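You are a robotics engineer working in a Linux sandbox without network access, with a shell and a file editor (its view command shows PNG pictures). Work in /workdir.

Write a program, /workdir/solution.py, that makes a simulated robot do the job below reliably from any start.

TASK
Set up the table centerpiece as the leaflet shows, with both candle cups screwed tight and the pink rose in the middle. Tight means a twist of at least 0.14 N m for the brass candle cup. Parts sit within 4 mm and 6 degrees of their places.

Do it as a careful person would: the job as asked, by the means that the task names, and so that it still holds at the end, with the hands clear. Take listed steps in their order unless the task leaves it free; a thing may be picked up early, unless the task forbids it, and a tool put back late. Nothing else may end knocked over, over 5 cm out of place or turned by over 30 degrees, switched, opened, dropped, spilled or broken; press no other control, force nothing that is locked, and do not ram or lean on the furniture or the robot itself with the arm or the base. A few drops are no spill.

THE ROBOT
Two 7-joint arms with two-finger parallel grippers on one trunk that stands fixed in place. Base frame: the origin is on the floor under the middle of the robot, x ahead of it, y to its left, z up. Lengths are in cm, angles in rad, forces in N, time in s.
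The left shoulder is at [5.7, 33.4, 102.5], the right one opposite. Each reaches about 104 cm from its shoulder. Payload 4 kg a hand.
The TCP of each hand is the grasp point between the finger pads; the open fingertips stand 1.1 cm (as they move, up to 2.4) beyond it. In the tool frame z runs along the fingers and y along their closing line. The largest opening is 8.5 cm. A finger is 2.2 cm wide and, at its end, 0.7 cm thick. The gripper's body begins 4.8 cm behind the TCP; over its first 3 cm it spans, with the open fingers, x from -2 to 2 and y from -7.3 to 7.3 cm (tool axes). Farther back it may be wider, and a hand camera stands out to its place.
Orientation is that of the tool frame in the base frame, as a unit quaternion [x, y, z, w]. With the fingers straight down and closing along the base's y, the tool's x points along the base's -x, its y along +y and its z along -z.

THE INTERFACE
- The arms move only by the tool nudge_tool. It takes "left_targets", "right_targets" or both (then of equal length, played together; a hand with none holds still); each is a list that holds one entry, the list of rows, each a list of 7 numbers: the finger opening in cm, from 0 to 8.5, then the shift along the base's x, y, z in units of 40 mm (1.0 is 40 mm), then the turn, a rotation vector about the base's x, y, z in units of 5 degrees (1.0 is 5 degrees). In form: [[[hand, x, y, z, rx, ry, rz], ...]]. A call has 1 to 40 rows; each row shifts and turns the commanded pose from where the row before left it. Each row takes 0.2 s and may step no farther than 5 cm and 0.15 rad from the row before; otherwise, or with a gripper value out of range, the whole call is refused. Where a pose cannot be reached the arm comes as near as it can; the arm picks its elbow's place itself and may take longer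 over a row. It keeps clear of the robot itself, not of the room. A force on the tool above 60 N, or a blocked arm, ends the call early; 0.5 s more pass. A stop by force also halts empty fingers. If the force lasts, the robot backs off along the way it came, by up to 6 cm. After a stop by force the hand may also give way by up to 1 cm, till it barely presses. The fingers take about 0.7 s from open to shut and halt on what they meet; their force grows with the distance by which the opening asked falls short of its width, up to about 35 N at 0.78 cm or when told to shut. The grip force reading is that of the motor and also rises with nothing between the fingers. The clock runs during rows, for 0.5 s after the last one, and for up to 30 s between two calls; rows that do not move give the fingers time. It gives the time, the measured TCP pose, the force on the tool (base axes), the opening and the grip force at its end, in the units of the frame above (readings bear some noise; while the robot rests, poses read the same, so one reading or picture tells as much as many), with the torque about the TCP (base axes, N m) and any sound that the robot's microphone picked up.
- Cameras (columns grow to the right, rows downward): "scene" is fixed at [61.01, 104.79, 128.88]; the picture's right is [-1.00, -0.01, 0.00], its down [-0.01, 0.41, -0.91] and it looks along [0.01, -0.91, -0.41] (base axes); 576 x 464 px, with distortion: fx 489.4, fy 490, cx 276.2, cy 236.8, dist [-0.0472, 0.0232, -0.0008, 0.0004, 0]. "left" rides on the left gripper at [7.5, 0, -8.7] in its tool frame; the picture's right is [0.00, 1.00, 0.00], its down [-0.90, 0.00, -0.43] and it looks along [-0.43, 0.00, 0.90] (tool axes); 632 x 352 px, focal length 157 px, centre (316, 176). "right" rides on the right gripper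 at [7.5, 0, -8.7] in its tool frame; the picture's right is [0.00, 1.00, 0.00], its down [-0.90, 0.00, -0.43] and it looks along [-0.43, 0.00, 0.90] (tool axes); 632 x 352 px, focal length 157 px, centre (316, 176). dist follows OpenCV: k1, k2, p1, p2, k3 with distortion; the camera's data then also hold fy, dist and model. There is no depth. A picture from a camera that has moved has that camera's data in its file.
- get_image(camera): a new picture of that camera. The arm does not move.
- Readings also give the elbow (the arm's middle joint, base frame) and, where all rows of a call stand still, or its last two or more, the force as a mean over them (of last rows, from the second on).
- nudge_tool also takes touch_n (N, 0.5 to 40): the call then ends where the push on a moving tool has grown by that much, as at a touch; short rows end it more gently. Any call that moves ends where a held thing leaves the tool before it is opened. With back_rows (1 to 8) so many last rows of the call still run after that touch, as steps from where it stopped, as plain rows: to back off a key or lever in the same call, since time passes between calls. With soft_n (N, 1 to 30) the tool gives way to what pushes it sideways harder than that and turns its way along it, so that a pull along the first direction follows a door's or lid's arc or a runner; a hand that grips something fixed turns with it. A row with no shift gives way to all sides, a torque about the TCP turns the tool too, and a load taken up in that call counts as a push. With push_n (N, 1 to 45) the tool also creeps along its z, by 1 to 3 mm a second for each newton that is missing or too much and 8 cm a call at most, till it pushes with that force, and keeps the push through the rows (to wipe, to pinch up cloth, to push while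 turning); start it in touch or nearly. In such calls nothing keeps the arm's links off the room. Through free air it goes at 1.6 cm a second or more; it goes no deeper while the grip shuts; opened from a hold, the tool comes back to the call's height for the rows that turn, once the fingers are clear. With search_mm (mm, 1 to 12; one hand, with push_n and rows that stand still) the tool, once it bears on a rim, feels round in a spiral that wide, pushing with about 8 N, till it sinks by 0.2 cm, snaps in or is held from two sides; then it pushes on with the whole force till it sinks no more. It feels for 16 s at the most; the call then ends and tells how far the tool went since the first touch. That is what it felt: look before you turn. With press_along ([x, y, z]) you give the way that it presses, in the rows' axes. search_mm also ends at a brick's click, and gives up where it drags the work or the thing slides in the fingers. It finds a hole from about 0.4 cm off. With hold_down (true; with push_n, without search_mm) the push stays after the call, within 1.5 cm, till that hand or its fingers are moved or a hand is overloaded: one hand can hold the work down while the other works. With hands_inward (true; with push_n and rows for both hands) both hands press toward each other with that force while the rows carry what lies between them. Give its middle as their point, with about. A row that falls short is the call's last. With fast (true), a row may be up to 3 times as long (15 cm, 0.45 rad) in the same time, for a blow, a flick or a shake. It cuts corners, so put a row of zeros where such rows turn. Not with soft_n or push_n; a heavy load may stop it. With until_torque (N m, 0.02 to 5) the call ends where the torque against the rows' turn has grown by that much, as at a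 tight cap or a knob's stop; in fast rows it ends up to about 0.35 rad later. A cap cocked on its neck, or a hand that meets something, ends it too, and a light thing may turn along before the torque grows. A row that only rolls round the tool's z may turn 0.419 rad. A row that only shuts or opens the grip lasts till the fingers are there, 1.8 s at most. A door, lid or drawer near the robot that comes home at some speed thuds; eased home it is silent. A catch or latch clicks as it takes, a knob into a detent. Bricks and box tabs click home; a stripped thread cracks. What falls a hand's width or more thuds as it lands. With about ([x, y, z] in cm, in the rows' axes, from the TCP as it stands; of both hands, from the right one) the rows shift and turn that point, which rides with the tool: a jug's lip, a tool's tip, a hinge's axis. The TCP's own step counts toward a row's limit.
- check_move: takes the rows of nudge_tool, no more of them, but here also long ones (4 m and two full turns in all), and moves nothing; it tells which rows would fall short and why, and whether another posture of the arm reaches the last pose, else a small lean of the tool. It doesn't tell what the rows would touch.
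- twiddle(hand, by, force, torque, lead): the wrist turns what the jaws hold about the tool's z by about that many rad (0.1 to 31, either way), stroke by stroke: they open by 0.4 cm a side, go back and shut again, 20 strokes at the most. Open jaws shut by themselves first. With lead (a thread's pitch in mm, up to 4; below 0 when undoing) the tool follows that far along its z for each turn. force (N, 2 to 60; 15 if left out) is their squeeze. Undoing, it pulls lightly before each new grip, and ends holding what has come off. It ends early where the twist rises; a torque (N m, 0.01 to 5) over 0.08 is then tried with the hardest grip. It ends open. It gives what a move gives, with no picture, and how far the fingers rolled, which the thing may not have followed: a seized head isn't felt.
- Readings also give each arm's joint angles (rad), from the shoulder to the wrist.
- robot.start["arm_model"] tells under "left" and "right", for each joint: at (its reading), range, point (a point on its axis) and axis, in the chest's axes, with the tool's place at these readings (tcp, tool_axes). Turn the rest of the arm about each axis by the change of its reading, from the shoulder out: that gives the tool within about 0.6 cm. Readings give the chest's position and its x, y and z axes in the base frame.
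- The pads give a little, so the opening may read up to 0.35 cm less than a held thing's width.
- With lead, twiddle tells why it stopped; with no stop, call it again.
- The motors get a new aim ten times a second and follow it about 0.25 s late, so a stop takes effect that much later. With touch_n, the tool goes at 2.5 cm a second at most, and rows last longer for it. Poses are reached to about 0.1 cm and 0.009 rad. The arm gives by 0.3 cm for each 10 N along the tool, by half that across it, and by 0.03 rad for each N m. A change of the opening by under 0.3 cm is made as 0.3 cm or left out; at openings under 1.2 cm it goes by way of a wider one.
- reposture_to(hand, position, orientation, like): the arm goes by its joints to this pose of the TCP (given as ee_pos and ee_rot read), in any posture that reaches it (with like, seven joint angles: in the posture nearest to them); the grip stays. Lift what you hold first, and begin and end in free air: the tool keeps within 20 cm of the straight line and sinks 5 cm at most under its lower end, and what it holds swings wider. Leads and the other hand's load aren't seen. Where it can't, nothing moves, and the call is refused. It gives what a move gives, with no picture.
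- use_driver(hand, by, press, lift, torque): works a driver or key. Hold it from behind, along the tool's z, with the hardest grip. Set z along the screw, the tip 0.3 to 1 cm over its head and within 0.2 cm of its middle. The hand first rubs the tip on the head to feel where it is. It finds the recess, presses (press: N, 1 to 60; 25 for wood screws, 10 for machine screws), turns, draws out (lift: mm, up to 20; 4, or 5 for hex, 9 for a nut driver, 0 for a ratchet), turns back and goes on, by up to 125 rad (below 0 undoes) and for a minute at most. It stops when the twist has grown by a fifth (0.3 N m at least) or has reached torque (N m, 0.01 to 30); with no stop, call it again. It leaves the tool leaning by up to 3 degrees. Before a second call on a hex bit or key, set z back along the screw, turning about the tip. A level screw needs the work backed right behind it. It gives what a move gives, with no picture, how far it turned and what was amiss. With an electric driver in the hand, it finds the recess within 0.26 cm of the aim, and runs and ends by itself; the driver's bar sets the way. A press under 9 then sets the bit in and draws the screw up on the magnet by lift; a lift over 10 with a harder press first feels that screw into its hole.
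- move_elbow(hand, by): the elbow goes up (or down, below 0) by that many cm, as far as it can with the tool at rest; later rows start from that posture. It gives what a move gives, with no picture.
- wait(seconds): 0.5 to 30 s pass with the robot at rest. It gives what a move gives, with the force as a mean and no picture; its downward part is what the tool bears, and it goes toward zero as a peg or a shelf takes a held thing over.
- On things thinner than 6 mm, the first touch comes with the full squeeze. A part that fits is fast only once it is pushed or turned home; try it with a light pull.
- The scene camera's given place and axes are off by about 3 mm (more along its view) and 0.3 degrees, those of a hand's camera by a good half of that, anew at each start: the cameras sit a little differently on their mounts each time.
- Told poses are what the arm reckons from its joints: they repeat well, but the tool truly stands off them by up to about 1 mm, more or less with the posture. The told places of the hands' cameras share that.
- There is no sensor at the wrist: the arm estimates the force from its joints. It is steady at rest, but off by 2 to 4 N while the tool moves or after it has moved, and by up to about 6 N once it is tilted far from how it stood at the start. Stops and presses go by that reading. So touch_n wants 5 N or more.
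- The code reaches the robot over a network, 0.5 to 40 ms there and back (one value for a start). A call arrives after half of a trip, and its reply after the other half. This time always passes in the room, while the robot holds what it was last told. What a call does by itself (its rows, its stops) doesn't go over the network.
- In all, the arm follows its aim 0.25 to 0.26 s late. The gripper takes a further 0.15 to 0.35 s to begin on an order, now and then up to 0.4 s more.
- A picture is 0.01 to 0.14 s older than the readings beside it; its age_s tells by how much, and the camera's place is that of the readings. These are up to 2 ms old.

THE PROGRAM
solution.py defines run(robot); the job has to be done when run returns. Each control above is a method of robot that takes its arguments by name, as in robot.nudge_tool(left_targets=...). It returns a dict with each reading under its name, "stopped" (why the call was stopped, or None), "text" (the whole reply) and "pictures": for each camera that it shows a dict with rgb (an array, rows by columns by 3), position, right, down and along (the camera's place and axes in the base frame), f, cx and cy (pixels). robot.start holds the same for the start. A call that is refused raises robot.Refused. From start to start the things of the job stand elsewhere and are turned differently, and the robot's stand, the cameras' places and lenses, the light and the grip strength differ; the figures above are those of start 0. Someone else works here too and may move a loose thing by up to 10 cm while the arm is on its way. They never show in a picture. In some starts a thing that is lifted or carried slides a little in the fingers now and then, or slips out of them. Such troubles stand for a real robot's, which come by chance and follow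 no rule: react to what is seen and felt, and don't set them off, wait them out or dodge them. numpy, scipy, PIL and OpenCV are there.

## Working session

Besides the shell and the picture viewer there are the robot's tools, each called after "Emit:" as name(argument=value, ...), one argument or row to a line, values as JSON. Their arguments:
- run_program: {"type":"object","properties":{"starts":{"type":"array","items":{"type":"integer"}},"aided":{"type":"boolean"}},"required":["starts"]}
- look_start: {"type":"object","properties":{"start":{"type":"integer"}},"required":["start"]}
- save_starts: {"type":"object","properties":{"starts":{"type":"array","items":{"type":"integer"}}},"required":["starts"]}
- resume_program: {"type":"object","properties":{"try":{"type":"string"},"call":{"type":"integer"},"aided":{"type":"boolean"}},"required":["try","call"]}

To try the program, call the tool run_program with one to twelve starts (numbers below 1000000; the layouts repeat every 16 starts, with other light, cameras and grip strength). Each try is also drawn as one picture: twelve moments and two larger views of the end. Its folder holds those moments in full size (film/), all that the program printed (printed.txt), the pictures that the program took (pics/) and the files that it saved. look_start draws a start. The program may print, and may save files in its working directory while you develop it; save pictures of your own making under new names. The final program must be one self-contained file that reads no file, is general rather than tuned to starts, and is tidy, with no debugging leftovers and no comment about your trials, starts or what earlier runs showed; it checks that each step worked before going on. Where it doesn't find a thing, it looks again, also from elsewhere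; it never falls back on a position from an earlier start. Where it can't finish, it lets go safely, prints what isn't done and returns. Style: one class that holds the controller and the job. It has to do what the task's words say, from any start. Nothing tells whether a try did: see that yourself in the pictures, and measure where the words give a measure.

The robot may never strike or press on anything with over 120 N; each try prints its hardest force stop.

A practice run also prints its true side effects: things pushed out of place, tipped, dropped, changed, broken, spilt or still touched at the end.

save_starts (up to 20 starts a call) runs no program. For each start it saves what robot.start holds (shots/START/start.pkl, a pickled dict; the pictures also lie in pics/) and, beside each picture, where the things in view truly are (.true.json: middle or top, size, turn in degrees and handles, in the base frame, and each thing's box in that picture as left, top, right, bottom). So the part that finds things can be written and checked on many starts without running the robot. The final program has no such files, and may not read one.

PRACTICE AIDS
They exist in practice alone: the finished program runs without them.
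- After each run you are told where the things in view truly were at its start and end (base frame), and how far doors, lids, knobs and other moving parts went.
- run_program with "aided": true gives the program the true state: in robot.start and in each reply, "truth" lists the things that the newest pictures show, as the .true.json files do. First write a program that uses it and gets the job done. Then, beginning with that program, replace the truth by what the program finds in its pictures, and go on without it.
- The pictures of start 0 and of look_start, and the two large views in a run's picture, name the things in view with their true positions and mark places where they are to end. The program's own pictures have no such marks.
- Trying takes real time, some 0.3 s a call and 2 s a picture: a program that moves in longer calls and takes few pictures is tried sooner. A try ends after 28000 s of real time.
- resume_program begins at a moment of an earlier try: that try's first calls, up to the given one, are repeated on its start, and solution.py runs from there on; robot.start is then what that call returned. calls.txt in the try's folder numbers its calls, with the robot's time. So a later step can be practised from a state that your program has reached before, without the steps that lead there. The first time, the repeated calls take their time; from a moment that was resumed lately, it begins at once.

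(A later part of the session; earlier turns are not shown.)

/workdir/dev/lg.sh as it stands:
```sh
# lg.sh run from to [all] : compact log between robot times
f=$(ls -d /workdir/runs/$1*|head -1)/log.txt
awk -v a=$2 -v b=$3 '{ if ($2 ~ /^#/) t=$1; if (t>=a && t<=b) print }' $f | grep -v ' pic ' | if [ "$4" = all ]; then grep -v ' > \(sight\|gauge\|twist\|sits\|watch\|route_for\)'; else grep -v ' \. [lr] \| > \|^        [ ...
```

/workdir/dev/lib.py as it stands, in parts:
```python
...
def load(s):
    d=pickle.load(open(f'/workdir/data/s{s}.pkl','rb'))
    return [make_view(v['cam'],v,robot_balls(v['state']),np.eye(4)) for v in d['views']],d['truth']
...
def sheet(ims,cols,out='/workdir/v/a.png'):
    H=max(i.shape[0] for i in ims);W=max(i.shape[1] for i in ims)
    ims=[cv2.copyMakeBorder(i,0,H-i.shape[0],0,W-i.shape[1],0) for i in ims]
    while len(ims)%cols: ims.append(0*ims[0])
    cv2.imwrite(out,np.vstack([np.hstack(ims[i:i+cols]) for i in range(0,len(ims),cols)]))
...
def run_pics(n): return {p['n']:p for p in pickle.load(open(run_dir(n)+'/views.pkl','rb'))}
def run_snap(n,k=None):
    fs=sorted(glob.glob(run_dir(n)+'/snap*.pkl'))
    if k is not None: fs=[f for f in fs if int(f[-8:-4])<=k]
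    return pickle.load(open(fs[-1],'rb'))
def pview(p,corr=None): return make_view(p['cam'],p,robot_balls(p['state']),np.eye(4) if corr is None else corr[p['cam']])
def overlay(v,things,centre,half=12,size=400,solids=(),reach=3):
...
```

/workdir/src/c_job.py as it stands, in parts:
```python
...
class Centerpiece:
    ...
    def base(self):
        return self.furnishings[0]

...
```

View /workdir/runs/027_start1/film.png

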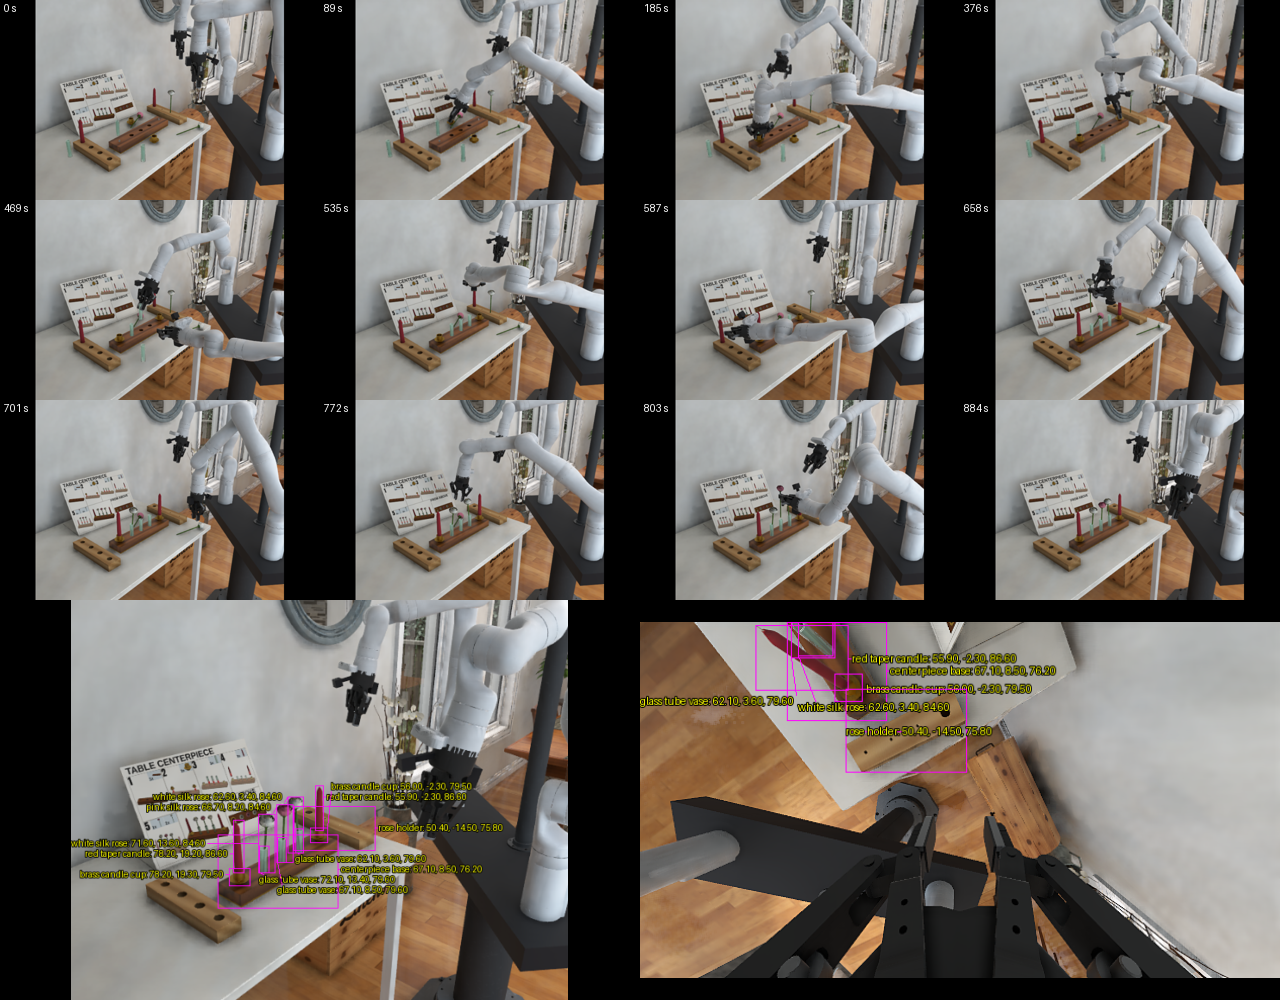

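```bash
cd /workdir && sh dev/lg.sh 027_start1 600 900 | cut -c1-200; python - <<'EOF'
import pickle
P=pickle.load(open('runs/027_start1/views.pkl','rb'))
for u in P[-1]['truth']: print({k:v for k,v in u.items() if k!='box'})
EOF
```

```text
 604.5 #361 < watch True
 604.5 #364 < gauge False candle@[55.84 -2.18 95.21] t0.2 ERR[0.04 0.02 0.11] 0.2 sup0.85 h8.3 t74 | seen candle@[55.71 -2.05 95.49] t0.1 ERR[-0.09 0.15 0.39] 0.1 sup-1.00 | base@[67.02 8.48 76.21] t0
 607.9 #369 < gauge False candle@[55.85 -2.31 89.99] t0.2 ERR[0.05 -0.01 0.09] 0.2 sup0.88 h8.3 t74 | seen candle@[55.74 -2.2 90.23] t0.1 ERR[-0.06 0.1 0.33] 0.1 sup-1.00 | base@[67.04 8.48 76.21] t0.
 616.6 #377 < sits True candle@[55.9 -2.3 86.56] t0.0 ERR[-0. 0. -0.04] 0.0 sup0.93
 616.6 #377 < choose left rose@[47.97 -11.8 83.46] t1.0 ERR[-0.13 0. 0.06] -0.0 sup0.79 -> 7.0 h12.0 t84 c1.9 arc0
 640.6 #387 < sight rose@[47.95 -11.62 83.45] t1.0 ERR[-0.15 0.18 0.05] -0.0 sup0.77
 642.1 #390 < sight rose@[47.97 -11.61 83.44] t0.9 ERR[-0.13 0.19 0.04] -0.1 sup0.82
 650.0 #395 < route_for_held 7.0 c0.9 arc0
 658.3 #397 < watch True
 658.3 #400 < gauge False rose@[72.05 13.33 99.27] t0.6 ERR[-0.15 0.13 0.07] -0.4 sup0.55 h12.1 t84 | seen rose@[72.11 13.23 99.45] t0.8 ERR[-0.09 0.03 0.25] -0.2 sup-1.00 | base@[67.02 8.45 76.21] t0
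 661.9 #405 < gauge False rose@[72.03 13.39 93.95] t0.3 ERR[-0.07 0.09 0.05] 0.3 sup0.54 h12.1 t84 | seen rose@[72.07 13.33 93.87] t0.6 ERR[-0.03 0.03 -0.03] 0.6 sup-1.00 | base@[67. 8.44 76.21] t0.0 
 677.3 #414 < sits True rose@[72.03 13.32 84.46] t0.0 ERR[0.43 -0.28 -0.14] -6.0 sup0.52
 677.3 #414 < choose left rose@[39.38 6.21 75.23] t84.0 ERR[-0.32 -0.09 0.03] -0.0 sup0.87 -> -7.0 h12.0 t84 c1.1 arc0
 699.8 #423 < sight rose@[39.49 6.29 75.23] t84.0 ERR[-0.21 -0.01 0.03] -0.0 sup0.83
 701.2 #426 < sight rose@[39.54 6.32 75.23] t84.0 ERR[-0.16 0.02 0.03] -0.0 sup0.81
 709.1 #431 < route_for_held -7.0 c0.5 arc0
 729.2 #438 < watch True
 729.2 #441 < gauge False rose@[62.01 3.55 99.29] t0.1 ERR[0.01 0.05 0.09] 0.1 sup0.56 h12.0 t84 | seen rose@[62.01 3.46 99.23] t0.1 ERR[0.01 -0.04 0.03] 0.1 sup-1.00 | base@[66.97 8.49 76.21] t0.0 ER
 732.7 #446 < gauge False rose@[61.97 3.69 94.01] t0.1 ERR[-0.03 0.09 0.11] 0.1 sup0.48 h12.0 t84 | seen rose@[62.01 3.55 93.85] t0.7 ERR[0.01 -0.05 -0.05] 0.7 sup-1.00 | base@[67.01 8.47 76.21] t0.0 
 748.0 #455 < sits True rose@[61.98 3.6 84.46] t0.0 ERR[-0.62 0.2 -0.14] -5.0 sup0.59
 748.0 #455 < choose left rose@[69.49 -6.27 75.78] t88.8 ERR[0.19 -0.97 0.58] 4.8 sup0.89 -> 0.0 h12.0 t94 c1.6 arc0
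 771.6 #468 < sight rose@[69.15 -5.4 75.78] t88.7 ERR[-0.15 -0.1 0.58] 4.7 sup0.69
 773.1 #471 < sight rose@[69.17 -5.31 75.78] t88.7 ERR[-0.13 -0.01 0.58] 4.7 sup0.71
 781.1 #476 < route_for_held 0.0 c0.8 arc0
 799.4 #483 < watch True
 799.4 #486 < gauge True rose@[67.42 7.94 99.13] t5.1 ERR[0.02 -0.06 -0.07] 0.1 sup0.54 h12.2 t89 | seen rose@[67.42 7.94 99.13] t5.1 ERR[0.02 -0.06 -0.07] 0.1 sup-1.00 | base@[67.03 8.48 76.21] t0.0 
 802.8 #491 < gauge False rose@[67.13 8.42 93.98] t0.2 ERR[0.03 0.02 -0.02] 0.2 sup0.62 h12.2 t89 | seen rose@[67.11 8.38 93.86] t0.3 ERR[0.01 -0.02 -0.14] 0.3 sup-1.00 | base@[67.04 8.46 76.22] t0.0 
 818.4 #500 < sits True rose@[67.04 8.46 84.47] t0.0 ERR[0.34 0.26 -0.13] -5.0 sup0.51
 884.1 #551 < sits True rose@[67. 8.51 84.5] t0.0 ERR[0.3 0.31 -0.1] -5.0 sup0.49
 884.1 #551 < sits True rose@[61.97 3.64 84.5] t0.0 ERR[-0.63 0.24 -0.1] -5.0 sup0.29
 884.1 #551 < sits True rose@[72.03 13.38 84.5] t0.0 ERR[0.43 -0.22 -0.1] -6.0 sup0.25
 884.1 #551 < sits True candle@[55.86 -2.27 86.6] t0.0 ERR[-0.04 0.03 -0.] 0.0 sup0.92
 884.1 #551 < sits True candle@[78.14 19.29 86.6] t0.0 ERR[-0.06 0.09 -0.] 0.0 sup0.92
 884.1 #551 < survey True
{'name': 'centerpiece base', 'centre': [67.1, 8.5, 76.2], 'size': [38.0, 8.5, 4.5], 'yaw': -136.0, 'tilt': 0, 'foot_top_z': [74.0, 78.5]}
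{'name': 'glass tube vase', 'centre': [62.1, 3.6, 79.6], 'size': [2.2, 2.2, 8.8], 'yaw': -106.0, 'tilt': 0, 'foot_top_z': [75.2, 84.0]}
{'name': 'white silk rose', 'centre': [62.6, 3.4, 84.6], 'size': [4.2, 4.2, 17.6], 'yaw': 42.0, 'tilt': 5, 'foot_top_z': [75.6, 93.6]}
{'name': 'glass tube vase', 'centre': [72.1, 13.4, 79.6], 'size': [2.2, 2.2, 8.8], 'yaw': 22.0, 'tilt': 0, 'foot_top_z': [75.2, 84.0]}
{'name': 'pink silk rose', 'centre': [66.7, 8.2, 84.6], 'size': [4.2, 4.2, 17.6], 'yaw': 54.0, 'tilt': 5, 'foot_top_z': [75.6, 93.6]}
{'name': 'glass tube vase', 'centre': [67.1, 8.5, 79.6], 'size': [2.2, 2.2, 8.8], 'yaw': 66.0, 'tilt': 0, 'foot_top_z': [75.2, 84.0]}
{'name': 'white silk rose', 'centre': [71.6, 13.6, 84.6], 'size': [4.2, 4.2, 17.6], 'yaw': -17.0, 'tilt': 6, 'foot_top_z': [75.6, 93.6]}
{'name': 'red taper candle', 'centre': [55.9, -2.3, 86.6], 'size': [2.1, 2.1, 15.0], 'yaw': -177.0, 'tilt': 0, 'foot_top_z': [79.1, 94.1]}
{'name': 'red taper candle', 'centre': [78.2, 19.2, 86.6], 'size': [2.1, 2.1, 15.0], 'yaw': -60.0, 'tilt': 0, 'foot_top_z': [79.1, 94.1]}
{'name': 'brass candle cup', 'centre': [78.2, 19.3, 79.5], 'size': [5.0, 5.0, 3.7], 'yaw': 115.0, 'tilt': 0, 'foot_top_z': [77.6, 81.3]}
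{'name': 'brass candle cup', 'centre': [56.0, -2.3, 79.5], 'size': [5.0, 5.0, 3.7], 'yaw': 172.0, 'tilt': 0, 'foot_top_z': [77.6, 81.3]}
{'name': 'rose holder', 'centre': [50.4, -14.5, 75.8], 'size': [7.0, 28.0, 3.6], 'yaw': -140.0, 'tilt': 0, 'foot_top_z': [74.0, 77.6]}
```

```bash
cd /workdir && sh dev/lg.sh 027_start1 658 678 all | cut -c1-200; grep -n '' runs/027_start1/calls.txt | sed -n 404,414p | cut -c1-150; for s in 0 4 5; do python - <<EOF
import pickle
P=pickle.load(open('runs/027_start$s/views.pkl','rb'))
print([(u['centre'],u['tilt']) for u in P[-1]['truth'] if 'silk' in u['name']])
EOF
done
```

```text
 658.3 #397 . r 16 [66.46 -3.93 98.44] w4.00 F [2.2 -2.9 1.9] T [-0.07 0.35 0.4] 
 658.3 #397 < watch True
 658.3 #400 < gauge False rose@[72.05 13.33 99.27] t0.6 ERR[-0.15 0.13 0.07] -0.4 sup0.55 h12.1 t84 | seen rose@[72.11 13.23 99.45] t0.8 ERR[-0.09 0.03 0.25] -0.2 sup-1.00 | base@[67.02 8.45 76.21] t0
 660.5 #401 . l 4 {'touch_n': 9} [70.91 14.31 99.21] w0.40 F [0.5 0.4 0.1] T [-0.09 0.08 0.04] 
 661.9 #402 . l 4 {'touch_n': 9} [70.84 14.41 97.39] w0.40 F [-0.8 1.8 -0.8] T [-0.06 -0.05 -0.09] 
 661.9 #405 < gauge False rose@[72.03 13.39 93.95] t0.3 ERR[-0.07 0.09 0.05] 0.3 sup0.54 h12.1 t84 | seen rose@[72.07 13.33 93.87] t0.6 ERR[-0.03 0.03 -0.03] 0.6 sup-1.00 | base@[67. 8.44 76.21] t0.0 
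 663.1 #406 . l 2 {'touch_n': 9} [70.78 14.28 96.72] w0.40 F [0.2 1.9 -0.5] T [-0.08 0.07 -0.09] 
 668.2 #407 . l 23 {'touch_n': 5.5} [70.78 14.32 92.07] w0.40 F [-0.3 0.3 -0.3] T [-0.01 -0.06 0.16] 
 673.4 #408 . l 23 {'touch_n': 5.5} [70.8 14.29 88.07] w0.40 F [1.4 2.3 1.6] T [0. 0.07 -0.25] stopped in row 23 (left hand): the force on the tool changed 
 673.4 #408 > let_go 
 674.7 #409 . l 2 [70.8 14.29 88.06] w3.01 F [1.3 2.4 0.8] T [0. 0.08 -0.26] 
 676.4 #410 . l 6 [66.22 18.17 88.69] w3.01 F [0.9 1.3 -1.2] T [-0.02 -0.17 -0.19] 
 677.3 #411 . l 2 [66.22 18.07 93.75] w3.01 F [-0.5 1.8 -0.4] T [-0.17 -0.07 -0.15] 
 677.3 #414 < sits True rose@[72.03 13.32 84.46] t0.0 ERR[0.43 -0.28 -0.14] -6.0 sup0.52
 677.3 #414 > choose rose
 677.3 #414 < choose left rose@[39.38 6.21 75.23] t84.0 ERR[-0.32 -0.09 0.03] -0.0 sup0.87 -> -7.0 h12.0 t84 c1.1 arc0
 677.3 #414 > pick 
404:404 661.9 s get_image
405:405 661.9 s get_image
406:406 663.1 s nudge_tool
407:407 668.2 s nudge_tool
408:408 673.4 s nudge_tool
409:409 674.7 s nudge_tool
410:410 676.4 s nudge_tool
411:411 677.3 s nudge_tool
412:412 677.3 s get_image
413:413 677.4 s get_image
414:414 677.4 s get_image
[([65.0, 14.5, 84.6], 7), ([66.5, -6.1, 75.2], 84), ([75.1, 25.0, 84.6], 7)]
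[([58.8, 21.5, 84.6], 7), ([63.7, 26.5, 84.6], 4), ([69.0, 31.7, 84.6], 7)]
[([66.3, 29.6, 84.6], 7), ([61.7, 25.1, 84.6], 3), ([56.6, 19.9, 84.6], 4)]
```

```bash
cd /workdir/dev && cat > t8.py <<'EOF'
from lib import *
P=run_pics('027_start1');S=run_snap('027_start1',414)
n=S['n'];ims=[]
for k in range(n-2,n+1):
    v=pview(P[k],S['corr']);ims.append(overlay(v,[],[72.1,13.4,83],half=12,size=420))
for k in range(n-2,n+1):
    v=pview(P[k],S['corr']);ims.append(overlay(v,[],[72.1,13.4,79],half=5,size=420))
sheet(ims,3)
EOF
python t8.py
```

```text
(no output)
```

View /workdir/v/a.png

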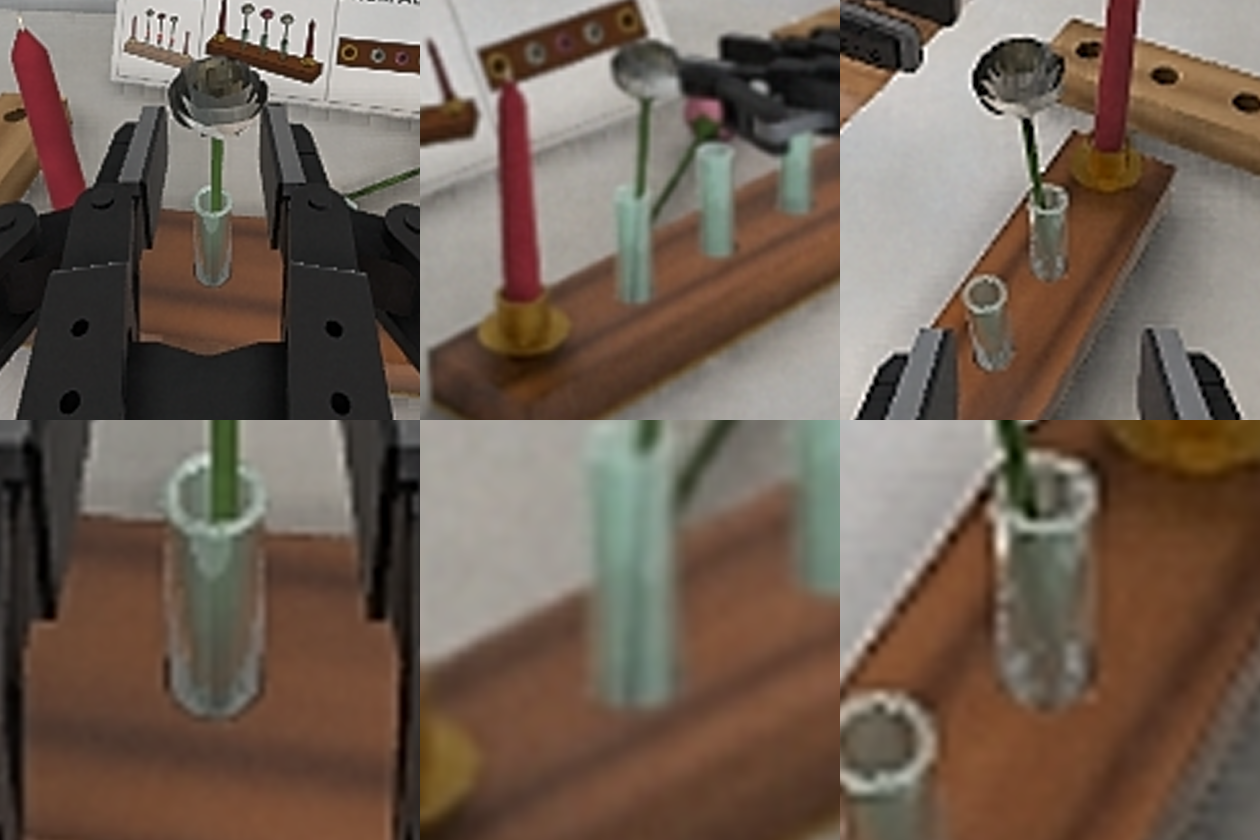

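```bash
cd /workdir && sh dev/lg.sh 027_start2 60 420 all | grep -v ' \. [lr] 2 \[' | grep -n "until_torque\|screw\|choose" | cut -c1-175 | head -70
```

```text
18: 64.5 #48 > choose cup
19: 64.5 #48 < choose left cup@[65.28 38.5 75.88] t0.0 ERR[0.08 -0.1 0.08] 0.0 sup0.89 -> 15.5 h2.8 t15 c1.3 arc120
44: 109.8 #77 > screw 
45: 114.3 #78 . l 20 {'until_torque': 0.6} [75.5 33.05 82.22] w2.87 F [-0.5 -0.4 -2.8] T [0.23 -0.07 -0.01] 
47: 127.0 #82 . l 20 {'until_torque': 0.6} [75.47 33.14 82.16] w2.87 F [0.6 -2.4 -2.1] T [0.23 0.04 -0.02] 
49: 139.9 #86 . l 20 {'until_torque': 0.6} [75.47 33.04 82.19] w2.84 F [1.4 -2.5 2.4] T [0.29 0.04 0.02] 
51: 152.4 #90 . l 20 {'until_torque': 0.6} [75.53 32.97 82.15] w2.84 F [0.8 -2.5 -0.9] T [0.07 0. 0.03] 
53: 164.6 #94 . l 20 {'until_torque': 0.6} [75.48 33.09 82.07] w2.87 F [0. -1.2 -0.3] T [0.19 -0.09 0.11] 
55: 176.6 #98 . l 20 {'until_torque': 0.6} [75.49 33.07 82.05] w2.87 F [0.5 -0.8 0.2] T [0.11 -0.02 -0.05] 
57: 190.0 #102 . l 20 {'until_torque': 0.6} [75.48 33.1 81.89] w2.84 F [1.1 -0.9 -2.4] T [0.17 0.04 0.03] 
59: 202.5 #106 . l 20 {'until_torque': 0.6} [75.48 33.1 81.85] w2.84 F [-2.3 -2.8 -0.6] T [0.32 0.3 0.1] 
61: 214.8 #110 . l 20 {'until_torque': 0.22} [75.47 33.1 81.83] w2.84 F [0.5 -0.9 -0.3] T [0.23 0.06 0.16] 
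63: 223.0 #114 . l 20 {'until_torque': 0.22} [75.32 32.4 81.94] w2.84 F [0.2 -1.1 1.9] T [0.17 -0.06 0.02] stopped in row 2 (left hand): the torque grew by the amount 
64: 223.9 #115 . l 20 {'until_torque': 0.22} [75.29 32.39 81.94] w2.84 F [0.3 -0.1 0.6] T [-0.06 -0.21 0.05] stopped in row 2 (left hand): the torque grew by the amount 
65: 224.7 #116 . l 20 {'until_torque': 0.22} [75.29 32.39 81.94] w2.87 F [0.6 -1. 0.5] T [0.08 -0.04 0.09] stopped in row 2 (left hand): the torque grew by the amount 
66: 225.5 #117 . l 20 {'until_torque': 0.22} [75.28 32.39 81.94] w2.87 F [-0.4 -1.1 0.3] T [0.26 0.02 0.03] stopped in row 2 (left hand): the torque grew by the amount 
67: 226.3 #118 . l 20 {'until_torque': 0.22} [75.25 32.35 81.93] w2.87 F [0.6 -1.6 0.5] T [0.22 0.06 0.27] stopped in row 2 (left hand): the torque grew by the amount 
68: 227.2 #119 . l 20 {'until_torque': 0.22} [75.27 32.38 81.94] w2.87 F [0.5 -0.7 0.1] T [0.06 0. 0.23] stopped in row 2 (left hand): the torque grew by the amount 
69: 228.0 #120 . l 20 {'until_torque': 0.22} [75.26 32.38 81.94] w2.87 F [-0.9 -1.2 0.9] T [0.21 -0.21 0.12] stopped in row 2 (left hand): the torque grew by the amount 
70: 228.8 #121 . l 20 {'until_torque': 0.22} [75.27 32.39 81.94] w2.87 F [-0.2 -1.2 0.2] T [0.3 -0.23 0.22] stopped in row 2 (left hand): the torque grew by the amount 
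71: 229.6 #122 . l 20 {'until_torque': 0.22} [75.25 32.37 81.94] w2.87 F [-0.6 -1.2 0.4] T [0.17 -0.23 0.18] stopped in row 2 (left hand): the torque grew by the amount 
72: 230.4 #123 . l 20 {'until_torque': 0.22} [75.27 32.39 81.94] w2.87 F [0. -1.5 0.] T [0.14 -0.2 0.18] stopped in row 2 (left hand): the torque grew by the amount 
73: 231.2 #124 . l 20 {'until_torque': 0.22} [75.27 32.4 81.94] w2.87 F [0.4 -0.8 0.] T [0.08 -0.21 0.13] stopped in row 2 (left hand): the torque grew by the amount 
74: 232.0 #125 . l 20 {'until_torque': 0.22} [75.28 32.4 81.94] w2.87 F [-0.1 -0.6 0.4] T [0.04 -0.29 -0.04] stopped in row 2 (left hand): the torque grew by the amount 
75: 232.8 #126 . l 19 {'until_torque': 0.22} [75.28 32.42 81.96] w2.87 F [0.9 -0.7 0.6] T [0.06 -0.16 -0.02] stopped in row 2 (left hand): the torque grew by the amount 
76: 233.6 #127 . l 19 {'until_torque': 0.22} [75.29 32.43 81.95] w2.87 F [1.2 -0.9 1.] T [0.13 -0.09 0.11] stopped in row 2 (left hand): the torque grew by the amount 
77: 234.4 #128 . l 19 {'until_torque': 0.22} [75.29 32.44 81.95] w2.87 F [0.8 -1.6 0.8] T [0.28 -0.1 0.19] stopped in row 2 (left hand): the torque grew by the amount 
78: 235.2 #129 . l 19 {'until_torque': 0.22} [75.3 32.45 81.95] w2.87 F [0.1 -1.7 0.7] T [0.29 -0.16 0.14] stopped in row 2 (left hand): the torque grew by the amount 
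79: 236.0 #130 . l 19 {'until_torque': 0.22} [75.3 32.46 81.95] w2.87 F [0.3 -1.6 0.] T [0.2 -0.19 0.09] stopped in row 2 (left hand): the torque grew by the amount 
80: 236.8 #131 . l 19 {'until_torque': 0.22} [75.3 32.46 81.94] w2.93 F [-0.2 -1.6 -0.3] T [0.2 -0.2 0.1] stopped in row 2 (left hand): the torque grew by the amount 
81: 237.6 #132 . l 19 {'until_torque': 0.22} [75.3 32.46 81.94] w2.93 F [0.1 -1.5 0.] T [0.15 -0.12 0.1] stopped in row 2 (left hand): the torque grew by the amount 
82: 238.4 #133 . l 19 {'until_torque': 0.22} [75.3 32.46 81.94] w2.93 F [0.1 -1. -0.2] T [0.08 -0.07 0.05] stopped in row 2 (left hand): the torque grew by the amount 
83: 239.2 #134 . l 19 {'until_torque': 0.22} [75.3 32.46 81.93] w2.93 F [-0.4 -0.7 -0.3] T [0.1 -0.19 -0.07] stopped in row 2 (left hand): the torque grew by the amount 
84: 240.0 #135 . l 19 {'until_torque': 0.22} [75.28 32.45 81.93] w2.93 F [-0.5 -0.4 -0.4] T [0.03 -0.14 -0.04] stopped in row 2 (left hand): the torque grew by the amount 
85: 240.8 #136 . l 19 {'until_torque': 0.22} [75.27 32.45 81.93] w2.93 F [0.3 -1. -0.2] T [0.08 -0.03 -0.01] stopped in row 2 (left hand): the torque grew by the amount 
86: 241.7 #137 . l 19 {'until_torque': 0.22} [75.27 32.45 81.92] w2.93 F [0.3 -0.9 -0.1] T [-0.05 -0.05 0.09] stopped in row 2 (left hand): the torque grew by the amount 
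87: 242.5 #138 . l 19 {'until_torque': 0.22} [75.26 32.46 81.92] w2.93 F [1. -0.9 0.] T [0.12 -0.02 0.09] stopped in row 2 (left hand): the torque grew by the amount 
88: 243.3 #139 . l 19 {'until_torque': 0.22} [75.26 32.46 81.92] w2.93 F [0.9 -0.5 0.4] T [0.09 -0.16 -0.05] stopped in row 2 (left hand): the torque grew by the amount 
89: 244.2 #140 . l 19 {'until_torque': 0.22} [75.24 32.47 81.92] w2.96 F [0.6 -0.6 -0.7] T [0.14 -0.12 -0.07] stopped in row 2 (left hand): the torque grew by the amount 
90: 245.1 #141 . l 18 {'until_torque': 0.22} [75.27 32.46 81.92] w2.96 F [0.3 0.3 0.2] T [0.06 -0.21 -0.04] stopped in row 2 (left hand): the torque grew by the amount 
91: 246.0 #142 . l 18 {'until_torque': 0.22} [75.28 32.48 81.91] w2.96 F [0.3 -0.8 0.3] T [0.12 -0.11 -0.25] stopped in row 2 (left hand): the torque grew by the amount 
92: 247.3 #143 . l 18 {'until_torque': 0.22} [75.18 32.54 81.91] w2.84 F [-0.3 -0.4 -0.7] T [0.21 -0.25 -0.23] stopped in row 3 (left hand): the torque grew by the amount 
93: 248.2 #144 . l 16 {'until_torque': 0.22} [75.2 32.56 81.9] w2.84 F [0.1 -1.7 -0.6] T [0.44 -0.3 -0.13] stopped in row 2 (left hand): the torque grew by the amount 
94: 249.1 #145 . l 15 {'until_torque': 0.22} [75.18 32.58 81.9] w2.87 F [0.6 -0.2 -1.3] T [0.09 -0.28 0.09] stopped in row 2 (left hand): the torque grew by the amount 
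95: 249.9 #146 . l 15 {'until_torque': 0.22} [75.17 32.58 81.9] w2.87 F [-1. -0.1 -0.7] T [0.12 -0.39 0.02] stopped in row 2 (left hand): the torque grew by the amount 
96: 250.8 #147 . l 15 {'until_torque': 0.22} [75.18 32.59 81.9] w2.87 F [-0.3 -0.1 -0.6] T [0.15 -0.16 0.] stopped in row 2 (left hand): the torque grew by the amount 
97: 251.6 #148 . l 15 {'until_torque': 0.22} [75.17 32.59 81.9] w2.87 F [-0.7 -0.3 -0.5] T [0.14 -0.22 0.] stopped in row 2 (left hand): the torque grew by the amount 
98: 252.4 #149 . l 15 {'until_torque': 0.22} [75.2 32.59 81.89] w2.87 F [0.5 -0.3 -1.2] T [0.06 -0.15 0.03] stopped in row 2 (left hand): the torque grew by the amount 
99: 253.2 #150 . l 15 {'until_torque': 0.22} [75.18 32.59 81.89] w2.87 F [-0.5 -0.7 -0.9] T [0.17 -0.26 0.02] stopped in row 2 (left hand): the torque grew by the amount 
100: 254.0 #151 . l 15 {'until_torque': 0.22} [75.2 32.59 81.89] w2.87 F [0.7 -0.4 -0.8] T [0.22 -0.23 0.04] stopped in row 2 (left hand): the torque grew by the amount 
101: 254.8 #152 . l 15 {'until_torque': 0.22} [75.2 32.6 81.89] w2.87 F [1. -0.7 -0.6] T [0.13 -0.14 0.14] stopped in row 2 (left hand): the torque grew by the amount 
102: 254.8 #152 ! screw RuntimeError('the cup does not turn down its stud') 
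144: 321.4 #203 > choose cup
145: 321.4 #203 < choose left rose@[60.46 5.49 77.08] t71.2 ERR[-0.04 -0.01 -0.02] 0.2 sup0.81 -> None h8.5 t72 c6.5 arc0
162: 361.0 #223 > choose cup
163: 361.0 #223 < choose left cup@[79.07 19.91 75.9] t0.1 ERR[0.07 -0.09 0.1] 0.1 sup0.89 -> -15.5 h2.8 t15 c0.6 arc120
186: 396.4 #250 > screw 
187: 403.0 #251 . l 30 {'until_torque': 0.6} [55.45 9.45 82.18] w2.93 F [-3.2 -1.4 -2.1] T [0.11 0.09 -0.01] 
189: 419.3 #255 . l 30 {'until_torque': 0.6} [55.39 9.47 82.21] w2.93 F [-4.8 0.6 2.9] T [0.13 0.14 0.14] 
```

```bash
cd /workdir && sh dev/lg.sh 027_start2 700 1180 all | awk '/choose candle/{c++} c>=2' | cut -c1-250 | grep -v ' \. [lr] [0-9]* \[' | head -40
```

```text
 832.4 #541 > choose candle
 832.4 #541 < choose left candle@[92.6 31.86 82.71] t0.1 ERR[-0. -0.14 0.01] 0.1 sup0.95 -> -15.5 h8.4 t60 c1.0 arc0
 832.4 #541 > pick 
 840.9 #545 < sight candle@[92.56 31.88 82.71] t0.1 ERR[-0.04 -0.12 0.01] 0.1 sup0.92
 842.5 #548 < sight candle@[92.58 31.88 82.72] t0.1 ERR[-0.02 -0.12 0.02] 0.1 sup0.92
 846.1 #550 . l 9 {'touch_n': 9} [91.66 32.49 84.33] w3.77 F [1.4 0.4 -0.5] T [0.27 -0.1 0.03] 
 850.7 #553 < route_for_held -15.5 c0.6 arc0
 850.7 #553 > mount 
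 858.9 #556 . r reposture_to [60.7 -37.07 109.87] w4.84 F [0.5 -1.8 0.3] T [0.26 0.05 0.29] 
 861.4 #557 . r reposture_to [72.56 -29.59 113.91] w4.84 F [0.4 -1.1 0.2] T [0.21 0.05 0.25] 
 863.9 #558 . r reposture_to [70.44 -13.92 111.44] w4.84 F [1. -1.6 -0.4] T [-0.03 -0.1 0.36] 
 866.5 #559 . r reposture_to [53.66 -4.91 106.97] w4.84 F [1.6 -0.3 0.7] T [-0.31 0.08 0.33] 
 868.2 #560 < watch True
 868.2 #563 < gauge True candle@[55.23 9.56 95.77] t0.6 ERR[-0.07 -0.04 0.37] 0.6 sup0.86 h8.0 t60 | seen candle@[55.23 9.56 95.77] t0.6 ERR[-0.07 -0.04 0.37] 0.6 sup-1.00 | base@[65.49 21.13 76.23] t0.0 ERR[0.09 -0.07 0.03] -0.4 
 870.7 #564 . l 4 {'touch_n': 9} [54.85 10.52 92.95] w1.83 F [0.2 0.3 0.2] T [0.1 0.24 0.01] 
 871.9 #565 . l 3 {'touch_n': 9} [54.8 10.55 91.1] w1.83 F [1.1 -0.2 -0.8] T [0.13 0.16 0.02] 
 871.9 #568 < gauge False candle@[55.23 9.51 89.92] t0.0 ERR[-0.07 -0.09 0.32] 0.0 sup0.84 h8.0 t60 | seen candle@[55.26 9.52 89.94] t0.2 ERR[-0.04 -0.08 0.34] 0.2 sup-1.00 | base@[65.51 21.14 76.23] t0.0 ERR[0.11 -0.06 0.03] -0.4
 873.2 #569 . l 2 {'touch_n': 9} [54.83 10.57 90.51] w1.83 F [0.6 -0.1 -0.7] T [0.18 0.15 0.02] 
 876.8 #570 . l 16 {'touch_n': 5.5} [54.77 10.55 88.16] w1.83 F [1.2 -1.7 0.5] T [0.26 0.35 -0.1] stopped in row 15 (left hand): the force on the tool changed 
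 879.9 #572 . l 2 {'touch_n': 9} [54.78 10.52 91.16] w1.83 F [0.7 0.1 -0.6] T [0.15 0.22 0.05] 
 879.9 #575 < gauge False candle@[55.21 9.48 89.97] t0.4 ERR[0.01 -0.02 0.37] 0.4 sup0.87 h8.0 t60 | seen candle@[55.24 9.47 90.05] t0.2 ERR[0.04 -0.03 0.45] 0.2 sup-1.00 | base@[65.52 21.15 76.23] t0.0 ERR[0.12 -0.05 0.03] -0.4 s
 881.1 #576 . l 2 {'touch_n': 9} [54.82 10.52 90.4] w1.83 F [1.5 0.3 -0.2] T [0.19 0.34 -0.07] 
 884.5 #577 . l 15 {'touch_n': 5.5} [54.79 10.56 88.15] w1.83 F [1.6 1. 0.5] T [0.13 0.4 -0.11] stopped in row 14 (left hand): the force on the tool changed 
 887.6 #579 . l 2 {'touch_n': 9} [54.95 10.76 91.17] w1.83 F [2. 0.9 -1.6] T [-0.07 0.24 -0.15] 
 887.6 #582 < gauge False candle@[55.38 9.72 89.99] t0.2 ERR[-0.02 0.02 0.39] -0.8 sup0.86 h8.0 t60 | seen candle@[55.41 9.69 90.04] t0.7 ERR[0.01 -0.01 0.44] -0.3 sup-1.00 | base@[65.53 21.16 76.23] t0.0 ERR[0.13 -0.04 0.03] -0.4
 888.9 #583 . l 2 {'touch_n': 9} [54.94 10.72 90.5] w1.83 F [1.6 0.7 -1.] T [0.06 0.27 -0.13] 
 890.4 #584 . l 16 {'touch_n': 5.5} [54.9 10.57 90.03] w1.83 F [0.4 1.1 -1.1] T [-0.04 0.58 -0.29] stopped in row 5 (left hand): the force on the tool changed 
 892.7 #586 . l 2 {'touch_n': 9} [54.65 10.36 91.17] w1.83 F [2. 0.8 -0.6] T [0.13 0.48 -0.12] 
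 892.7 #589 < gauge False candle@[55.08 9.33 89.98] t0.4 ERR[-0.02 -0.07 0.38] -0.6 sup0.83 h8.0 t60 | seen candle@[55.1 9.32 90.05] t0.6 ERR[0. -0.08 0.45] -0.4 sup-1.00 | base@[65.54 21.16 76.23] t0.0 ERR[0.14 -0.04 0.03] -0.4 s
 894.0 #590 . l 2 {'touch_n': 9} [54.71 10.49 90.47] w1.83 F [1.6 0.2 0.4] T [0.32 0.44 -0.06] 
 897.6 #591 . l 16 {'touch_n': 5.5} [54.72 10.47 88.15] w1.83 F [2.7 0.6 0.2] T [0.08 0.34 -0.22] stopped in row 16 (left hand): the force on the tool changed 
 900.7 #593 . l 2 {'touch_n': 9} [54.79 10.66 91.19] w1.83 F [2.1 -0.5 -0.3] T [0.3 0.3 -0.2] 
 900.7 #596 < gauge False candle@[55.22 9.61 90.01] t0.2 ERR[-0.08 -0.09 0.31] -0.8 sup0.86 h8.0 t60 | seen candle@[55.24 9.6 90.08] t0.6 ERR[-0.06 -0.1 0.38] -0.4 sup-1.00 | base@[65.54 21.15 76.23] t0.0 ERR[0.14 -0.05 0.03] -0.4
 902.0 #597 . l 2 {'touch_n': 9} [54.81 10.77 90.51] w1.83 F [2. -0.4 0.1] T [0.31 0.45 -0.21] 
 903.3 #598 . l 16 {'touch_n': 5.5} [54.81 10.76 90.34] w1.83 F [1.9 -0.1 0.7] T [0.32 0.45 -0.24] stopped in row 4 (left hand): the force on the tool changed 
 905.7 #600 . l 2 {'touch_n': 9} [54.92 10.39 91.2] w1.83 F [1.9 1.3 -0.2] T [0.22 0.32 -0.24] 
 905.7 #603 < gauge False candle@[55.35 9.34 90.02] t0.1 ERR[-0.05 -0.06 0.32] -0.9 sup0.84 h8.0 t60 | seen candle@[55.36 9.34 90.1] t0.7 ERR[-0.04 -0.06 0.4] -0.3 sup-1.00 | base@[65.53 21.17 76.23] t0.0 ERR[0.13 -0.03 0.03] -0.4
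 907.0 #604 . l 2 {'touch_n': 9} [54.95 10.41 90.44] w1.83 F [1.7 0.5 0.4] T [0.28 0.35 -0.1] 
 910.3 #605 . l 15 {'touch_n': 5.5} [54.89 10.42 88.14] w1.83 F [1.3 0.3 1.8] T [0.33 0.5 -0.19] stopped in row 14 (left hand): the force on the tool changed 
 913.4 #607 . l 2 {'touch_n': 9} [54.64 10.56 91.15] w1.83 F [2. 0. 0.] T [0.25 0.36 -0.15] 
```

```bash
cd /workdir && cat > dev/gst.py <<'EOF'
import re,sys,glob,numpy as np
np.set_printoptions(precision=2,suppress=True,linewidth=170)
D={}
num=lambda s:np.array(list(map(float,s.split())))
for f in sorted(sum([glob.glob('/workdir/runs/%s*/log.txt'%a) for a in sys.argv[1:]],[])):
    k=0
    for l in open(f):
        if '> mount' in l: k=0
        m=re.search(r'^\s*(\S+) #(\d+).*< gauge (\w+) (\w+)@.*?ERR\[(.*?)\] (\S+) sup(\S+).*seen.*?ERR\[(.*?)\] (\S+) .*base@.*?ERR\[(.*?)\] (\S+) sup(\S+)',l)
        if m:
            k+=1
            if m[3]=='True': print(f[14:-8],m[1],m[2],m[4],'adopt',m[8],m[9],'sup',m[7])
            if k<=2: D.setdefault(m[4],[]).append(np.r_[num(m[5]),float(m[6]),num(m[8]),float(m[9]),num(m[10])[:2],float(m[7]),float(m[12])])
for k,v in D.items():
    v=np.array(v);print(k,len(v));print(' mean',v.mean(0));print(' std ',v.std(0));print(' max ',np.abs(v).max(0),v[:,-2:].min(0))
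EOF
python dev/gst.py 027; sh dev/lg.sh 027_start7 60 400 all | grep -B22 -A28 "slipped" | head -70 | cut -c1-250
```

```text
027_start1 799.4 486 rose adopt  0.02 -0.06 -0.07 0.1 sup 0.54
027_start2 868.2 563 candle adopt -0.07 -0.04  0.37 0.6 sup 0.86
027_start7 933.2 622 candle adopt -0.   -0.01  0.88 -0.4 sup 0.77
027_start7 936.5 627 candle adopt -0.05  0.05  0.35 -0.6 sup 0.79
cup 24
 mean [ 0.02 -0.03  0.03 -0.05  0.   -0.04  0.09  1.37  0.01 -0.04  0.68  0.85]
 std  [0.04 0.08 0.04 0.46 0.05 0.08 0.05 0.91 0.06 0.05 0.08 0.06]
 max  [0.1  0.2  0.09 1.   0.11 0.27 0.21 3.   0.15 0.13 0.84 0.93] [0.51 0.7 ]
tube 36
 mean [ 0.02 -0.02 -0.01 -0.02  0.04 -0.02  0.04  0.8   0.02 -0.01  0.73  0.76]
 std  [0.05 0.06 0.05 0.42 0.07 0.06 0.09 0.8  0.07 0.04 0.07 0.06]
 max  [0.14 0.21 0.14 0.8  0.16 0.22 0.24 2.8  0.13 0.1  0.88 0.86] [0.57 0.64]
candle 28
 mean [ 0.04 -0.02  0.12 -0.17 -0.01  0.01  0.28 -0.    0.03 -0.02  0.82  0.68]
 std  [0.09 0.08 0.2  0.46 0.05 0.07 0.15 0.46 0.06 0.06 0.05 0.1 ]
 max  [0.27 0.2  0.88 0.9  0.09 0.15 0.88 0.9  0.12 0.12 0.89 0.83] [0.71 0.47]
rose 22
 mean [ 0.07  0.02  0.01  0.1   0.02 -0.02 -0.01  0.26  0.01 -0.05  0.59  0.79]
 std  [0.15 0.09 0.09 0.27 0.06 0.06 0.12 0.27 0.07 0.06 0.07 0.05]
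 max  [0.48 0.16 0.2  0.6  0.14 0.16 0.25 0.7  0.13 0.13 0.74 0.87] [0.48 0.7 ]
 222.0 #113 . r 30 {'until_torque': 0.22} [48.99 10.05 81.65] w2.85 F [0.3 -0.7 1.2] T [0.07 -0.2 -0.15] stopped in row 8 (right hand): the torque grew by the amount 
 223.1 #114 . r 24 {'until_torque': 0.22} [48.98 10.05 81.65] w2.85 F [0.5 0.5 0.1] T [-0.11 0.01 -0.25] stopped in row 4 (right hand): the torque grew by the amount 
 224.2 #115 . r 22 {'until_torque': 0.22} [48.95 10.01 81.61] w2.88 F [-0.6 -1.8 0.2] T [0.01 -0.11 -0.23] stopped in row 3 (right hand): the torque grew by the amount 
 224.2 #115 < screw turns 3.16
 224.2 #115 > let_go 
 225.5 #116 . r 2 [48.95 10.01 81.61] w4.80 F [-0.5 -1.1 -0.1] T [0.05 -0.09 -0.15] 
 227.2 #117 . r 6 [48.94 10.01 87.68] w4.80 F [-0.7 0.1 -0.8] T [-0.25 -0.22 -0.25] 
 228.2 #118 . r 2 [48.95 9.92 92.59] w4.80 F [-0.1 0. 0.] T [-0.1 0.04 -0.14] 
 228.2 #121 < sits True cup@[49.04 10.25 79.44] t0.0 ERR[0.04 0.15 -0.06] 0.0 sup0.79
 228.2 #121 > choose cup
 228.2 #121 < choose left cup@[46.76 33.75 75.86] t0.0 ERR[-0.04 0.05 0.06] 0.0 sup0.89 -> -15.5 h2.6 t0 c0.4 arc180
 228.2 #121 > pick 
 234.5 #122 . r 20 [41.94 -30.05 106.97] w4.80 F [-0.7 -0.3 0.9] T [-0.19 -0.09 -0.06] 
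 236.1 #123 . l 2 [54.5 27.37 92.93] w4.85 F [-2.7 -3.2 -2.] T [0.02 0.04 0.3] 
 240.8 #124 . l 21 [46.76 33.85 90.97] w4.85 F [-2.6 -0.9 0.3] T [0.07 -0.38 -0.05] 
 240.8 #126 < sight cup@[46.79 33.67 75.86] t0.0 ERR[-0.01 -0.03 0.06] 0.0 sup0.96
 242.3 #127 . l 4 [46.76 33.73 83.93] w4.85 F [-1.3 -0.1 -0.2] T [-0.08 -0.1 0.01] 
 242.3 #129 < sight cup@[46.76 33.61 75.85] t0.0 ERR[-0.04 -0.09 0.05] 0.0 sup0.96
 243.4 #130 . l 2 [46.76 33.54 82.55] w4.85 F [-1.3 -1.6 -1.7] T [0.25 -0.04 0.02] 
 245.9 #131 . l 10 {'touch_n': 9} [46.8 33.67 77.87] w4.85 F [0.2 -1.1 -0.3] T [0.16 0.19 0.07] 
 247.4 #132 . l 2 [46.8 33.68 77.89] w2.92 F [0.4 -0.6 -0.1] T [0.1 0.19 0.08] 
 249.2 #133 . l 6 [46.74 33.68 81.95] w0.00 F [-2.1 -0.4 -2.9] T [0.1 -0.21 -0.03] stopped in row 6 (left hand): the held thing left the tool; 
 249.2 #133 ! pick RuntimeError('the cup slipped out of the fingers') 
 249.2 #133 > survey 
 253.1 #134 . l 16 [41.96 49.99 106.97] w0.00 F [-0.7 -0.9 -2.4] T [0.1 -0.23 -0.09] 
 255.1 #135 . r 7 [42.95 -17.31 104.98] w4.80 F [-0.8 -1.4 1.3] T [-0.01 -0.18 0.13] 
 258.4 #138 . r 9 [57.09 -19.35 99.06] w4.80 F [-0.4 0. -0.2] T [-0.07 -0.04 -0.09] 
 261.8 #141 . r 9 [55.05 -1.19 99.] w4.80 F [0.1 -1.8 0.8] T [0.08 0.03 -0.05] 
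 265.8 #144 . r 12 [41.03 0.61 98.92] w4.80 F [0. -1. 0.3] T [-0.14 0.02 0.23] 
 270.0 #147 . r 12 [39.03 -21.24 102.] w4.80 F [-0.2 0.1 0.9] T [-0.08 0.22 -0.16] 
 272.9 #150 . r 7 [41.91 -30.03 106.96] w4.80 F [-0.4 0.2 0.2] T [-0.08 0.14 0.06] 
 274.7 #151 . l 6 [47.04 40.68 104.99] w0.00 F [-0.4 -1.4 -0.8] T [0.17 -0.07 0.16] 
 278.5 #154 . l 11 [40.1 22.67 101.98] w0.00 F [-0.9 -2.4 -1.8] T [0.19 -0.17 -0.01] 
 281.9 #157 . l 9 [55.08 28.73 98.99] w0.00 F [-1.1 -3.9 -1.3] T [0.42 -0.14 0.27] 
 285.4 #160 . l 9 [65.06 10.68 98.95] w0.00 F [-1.2 -2.4 -3.8] T [0.24 -0.25 -0.06] 
 288.8 #163 . l 9 [77.04 24.75 98.98] w0.00 F [-0.1 -3.6 -1.5] T [0.37 -0.11 0.22] 
 292.1 #166 . l 8 [85.13 40.75 98.96] w0.00 F [-0.9 -4.9 -2.6] T [0.55 -0.24 0.19] 
 295.1 #169 . l 7 [75. 50.68 99.04] w0.00 F [1.7 -4. -1.4] T [0.51 0.12 0.25] 
 298.1 #172 . l 7 [61.01 50.69 99.06] w0.00 F [-1. -3.4 -1.9] T [0.34 -0.16 0.15] 
 302.3 #175 . l 13 [42.02 49.97 107.01] w0.00 F [-0.7 -3.7 -2.5] T [0.54 -0.11 0.07] 
 302.3 #176 < sits True cup@[49.04 9.96 79.43] t0.0 ERR[0.04 -0.14 -0.07] 0.0 sup0.81
 302.3 #176 < survey False
 base@[56.55 23.52 76.21] t0.0 ERR[0.05 -0.08 0.01] 0.0 sup0.81 sc0.70
 rack@[81.63 43.97 75.82] t0.0 sup0.96 sc0.69
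 rack@[37.1 5.46 75.79] t0.0 sup0.83 sc0.57
 leaflet@[80.5 2.5 87.25] t0.0 sup-1.00 sc0.52
 cup@[46.68 33.56 75.87] t0.0 ERR[-0.02 -0.04 0.07] 0.0 sup0.93 sc0.72
 tube@[77.93 23.13 78.41] t0.0 ERR[0.03 -0.07 0.01] 0.0 sup0.63 sc0.83
 tube@[74.51 18.98 78.4] t0.0 ERR[0.01 -0.12 0.] 0.0 sup0.65 sc0.77
 tube@[91.58 27.24 78.4] t0.1 ERR[-0.02 -0.16 -0.] 0.1 sup0.66 sc0.71
 candle@[84.91 34.01 82.71] t0.1 ERR[0.01 -0.09 0.01] 0.1 sup0.98 sc0.81
```

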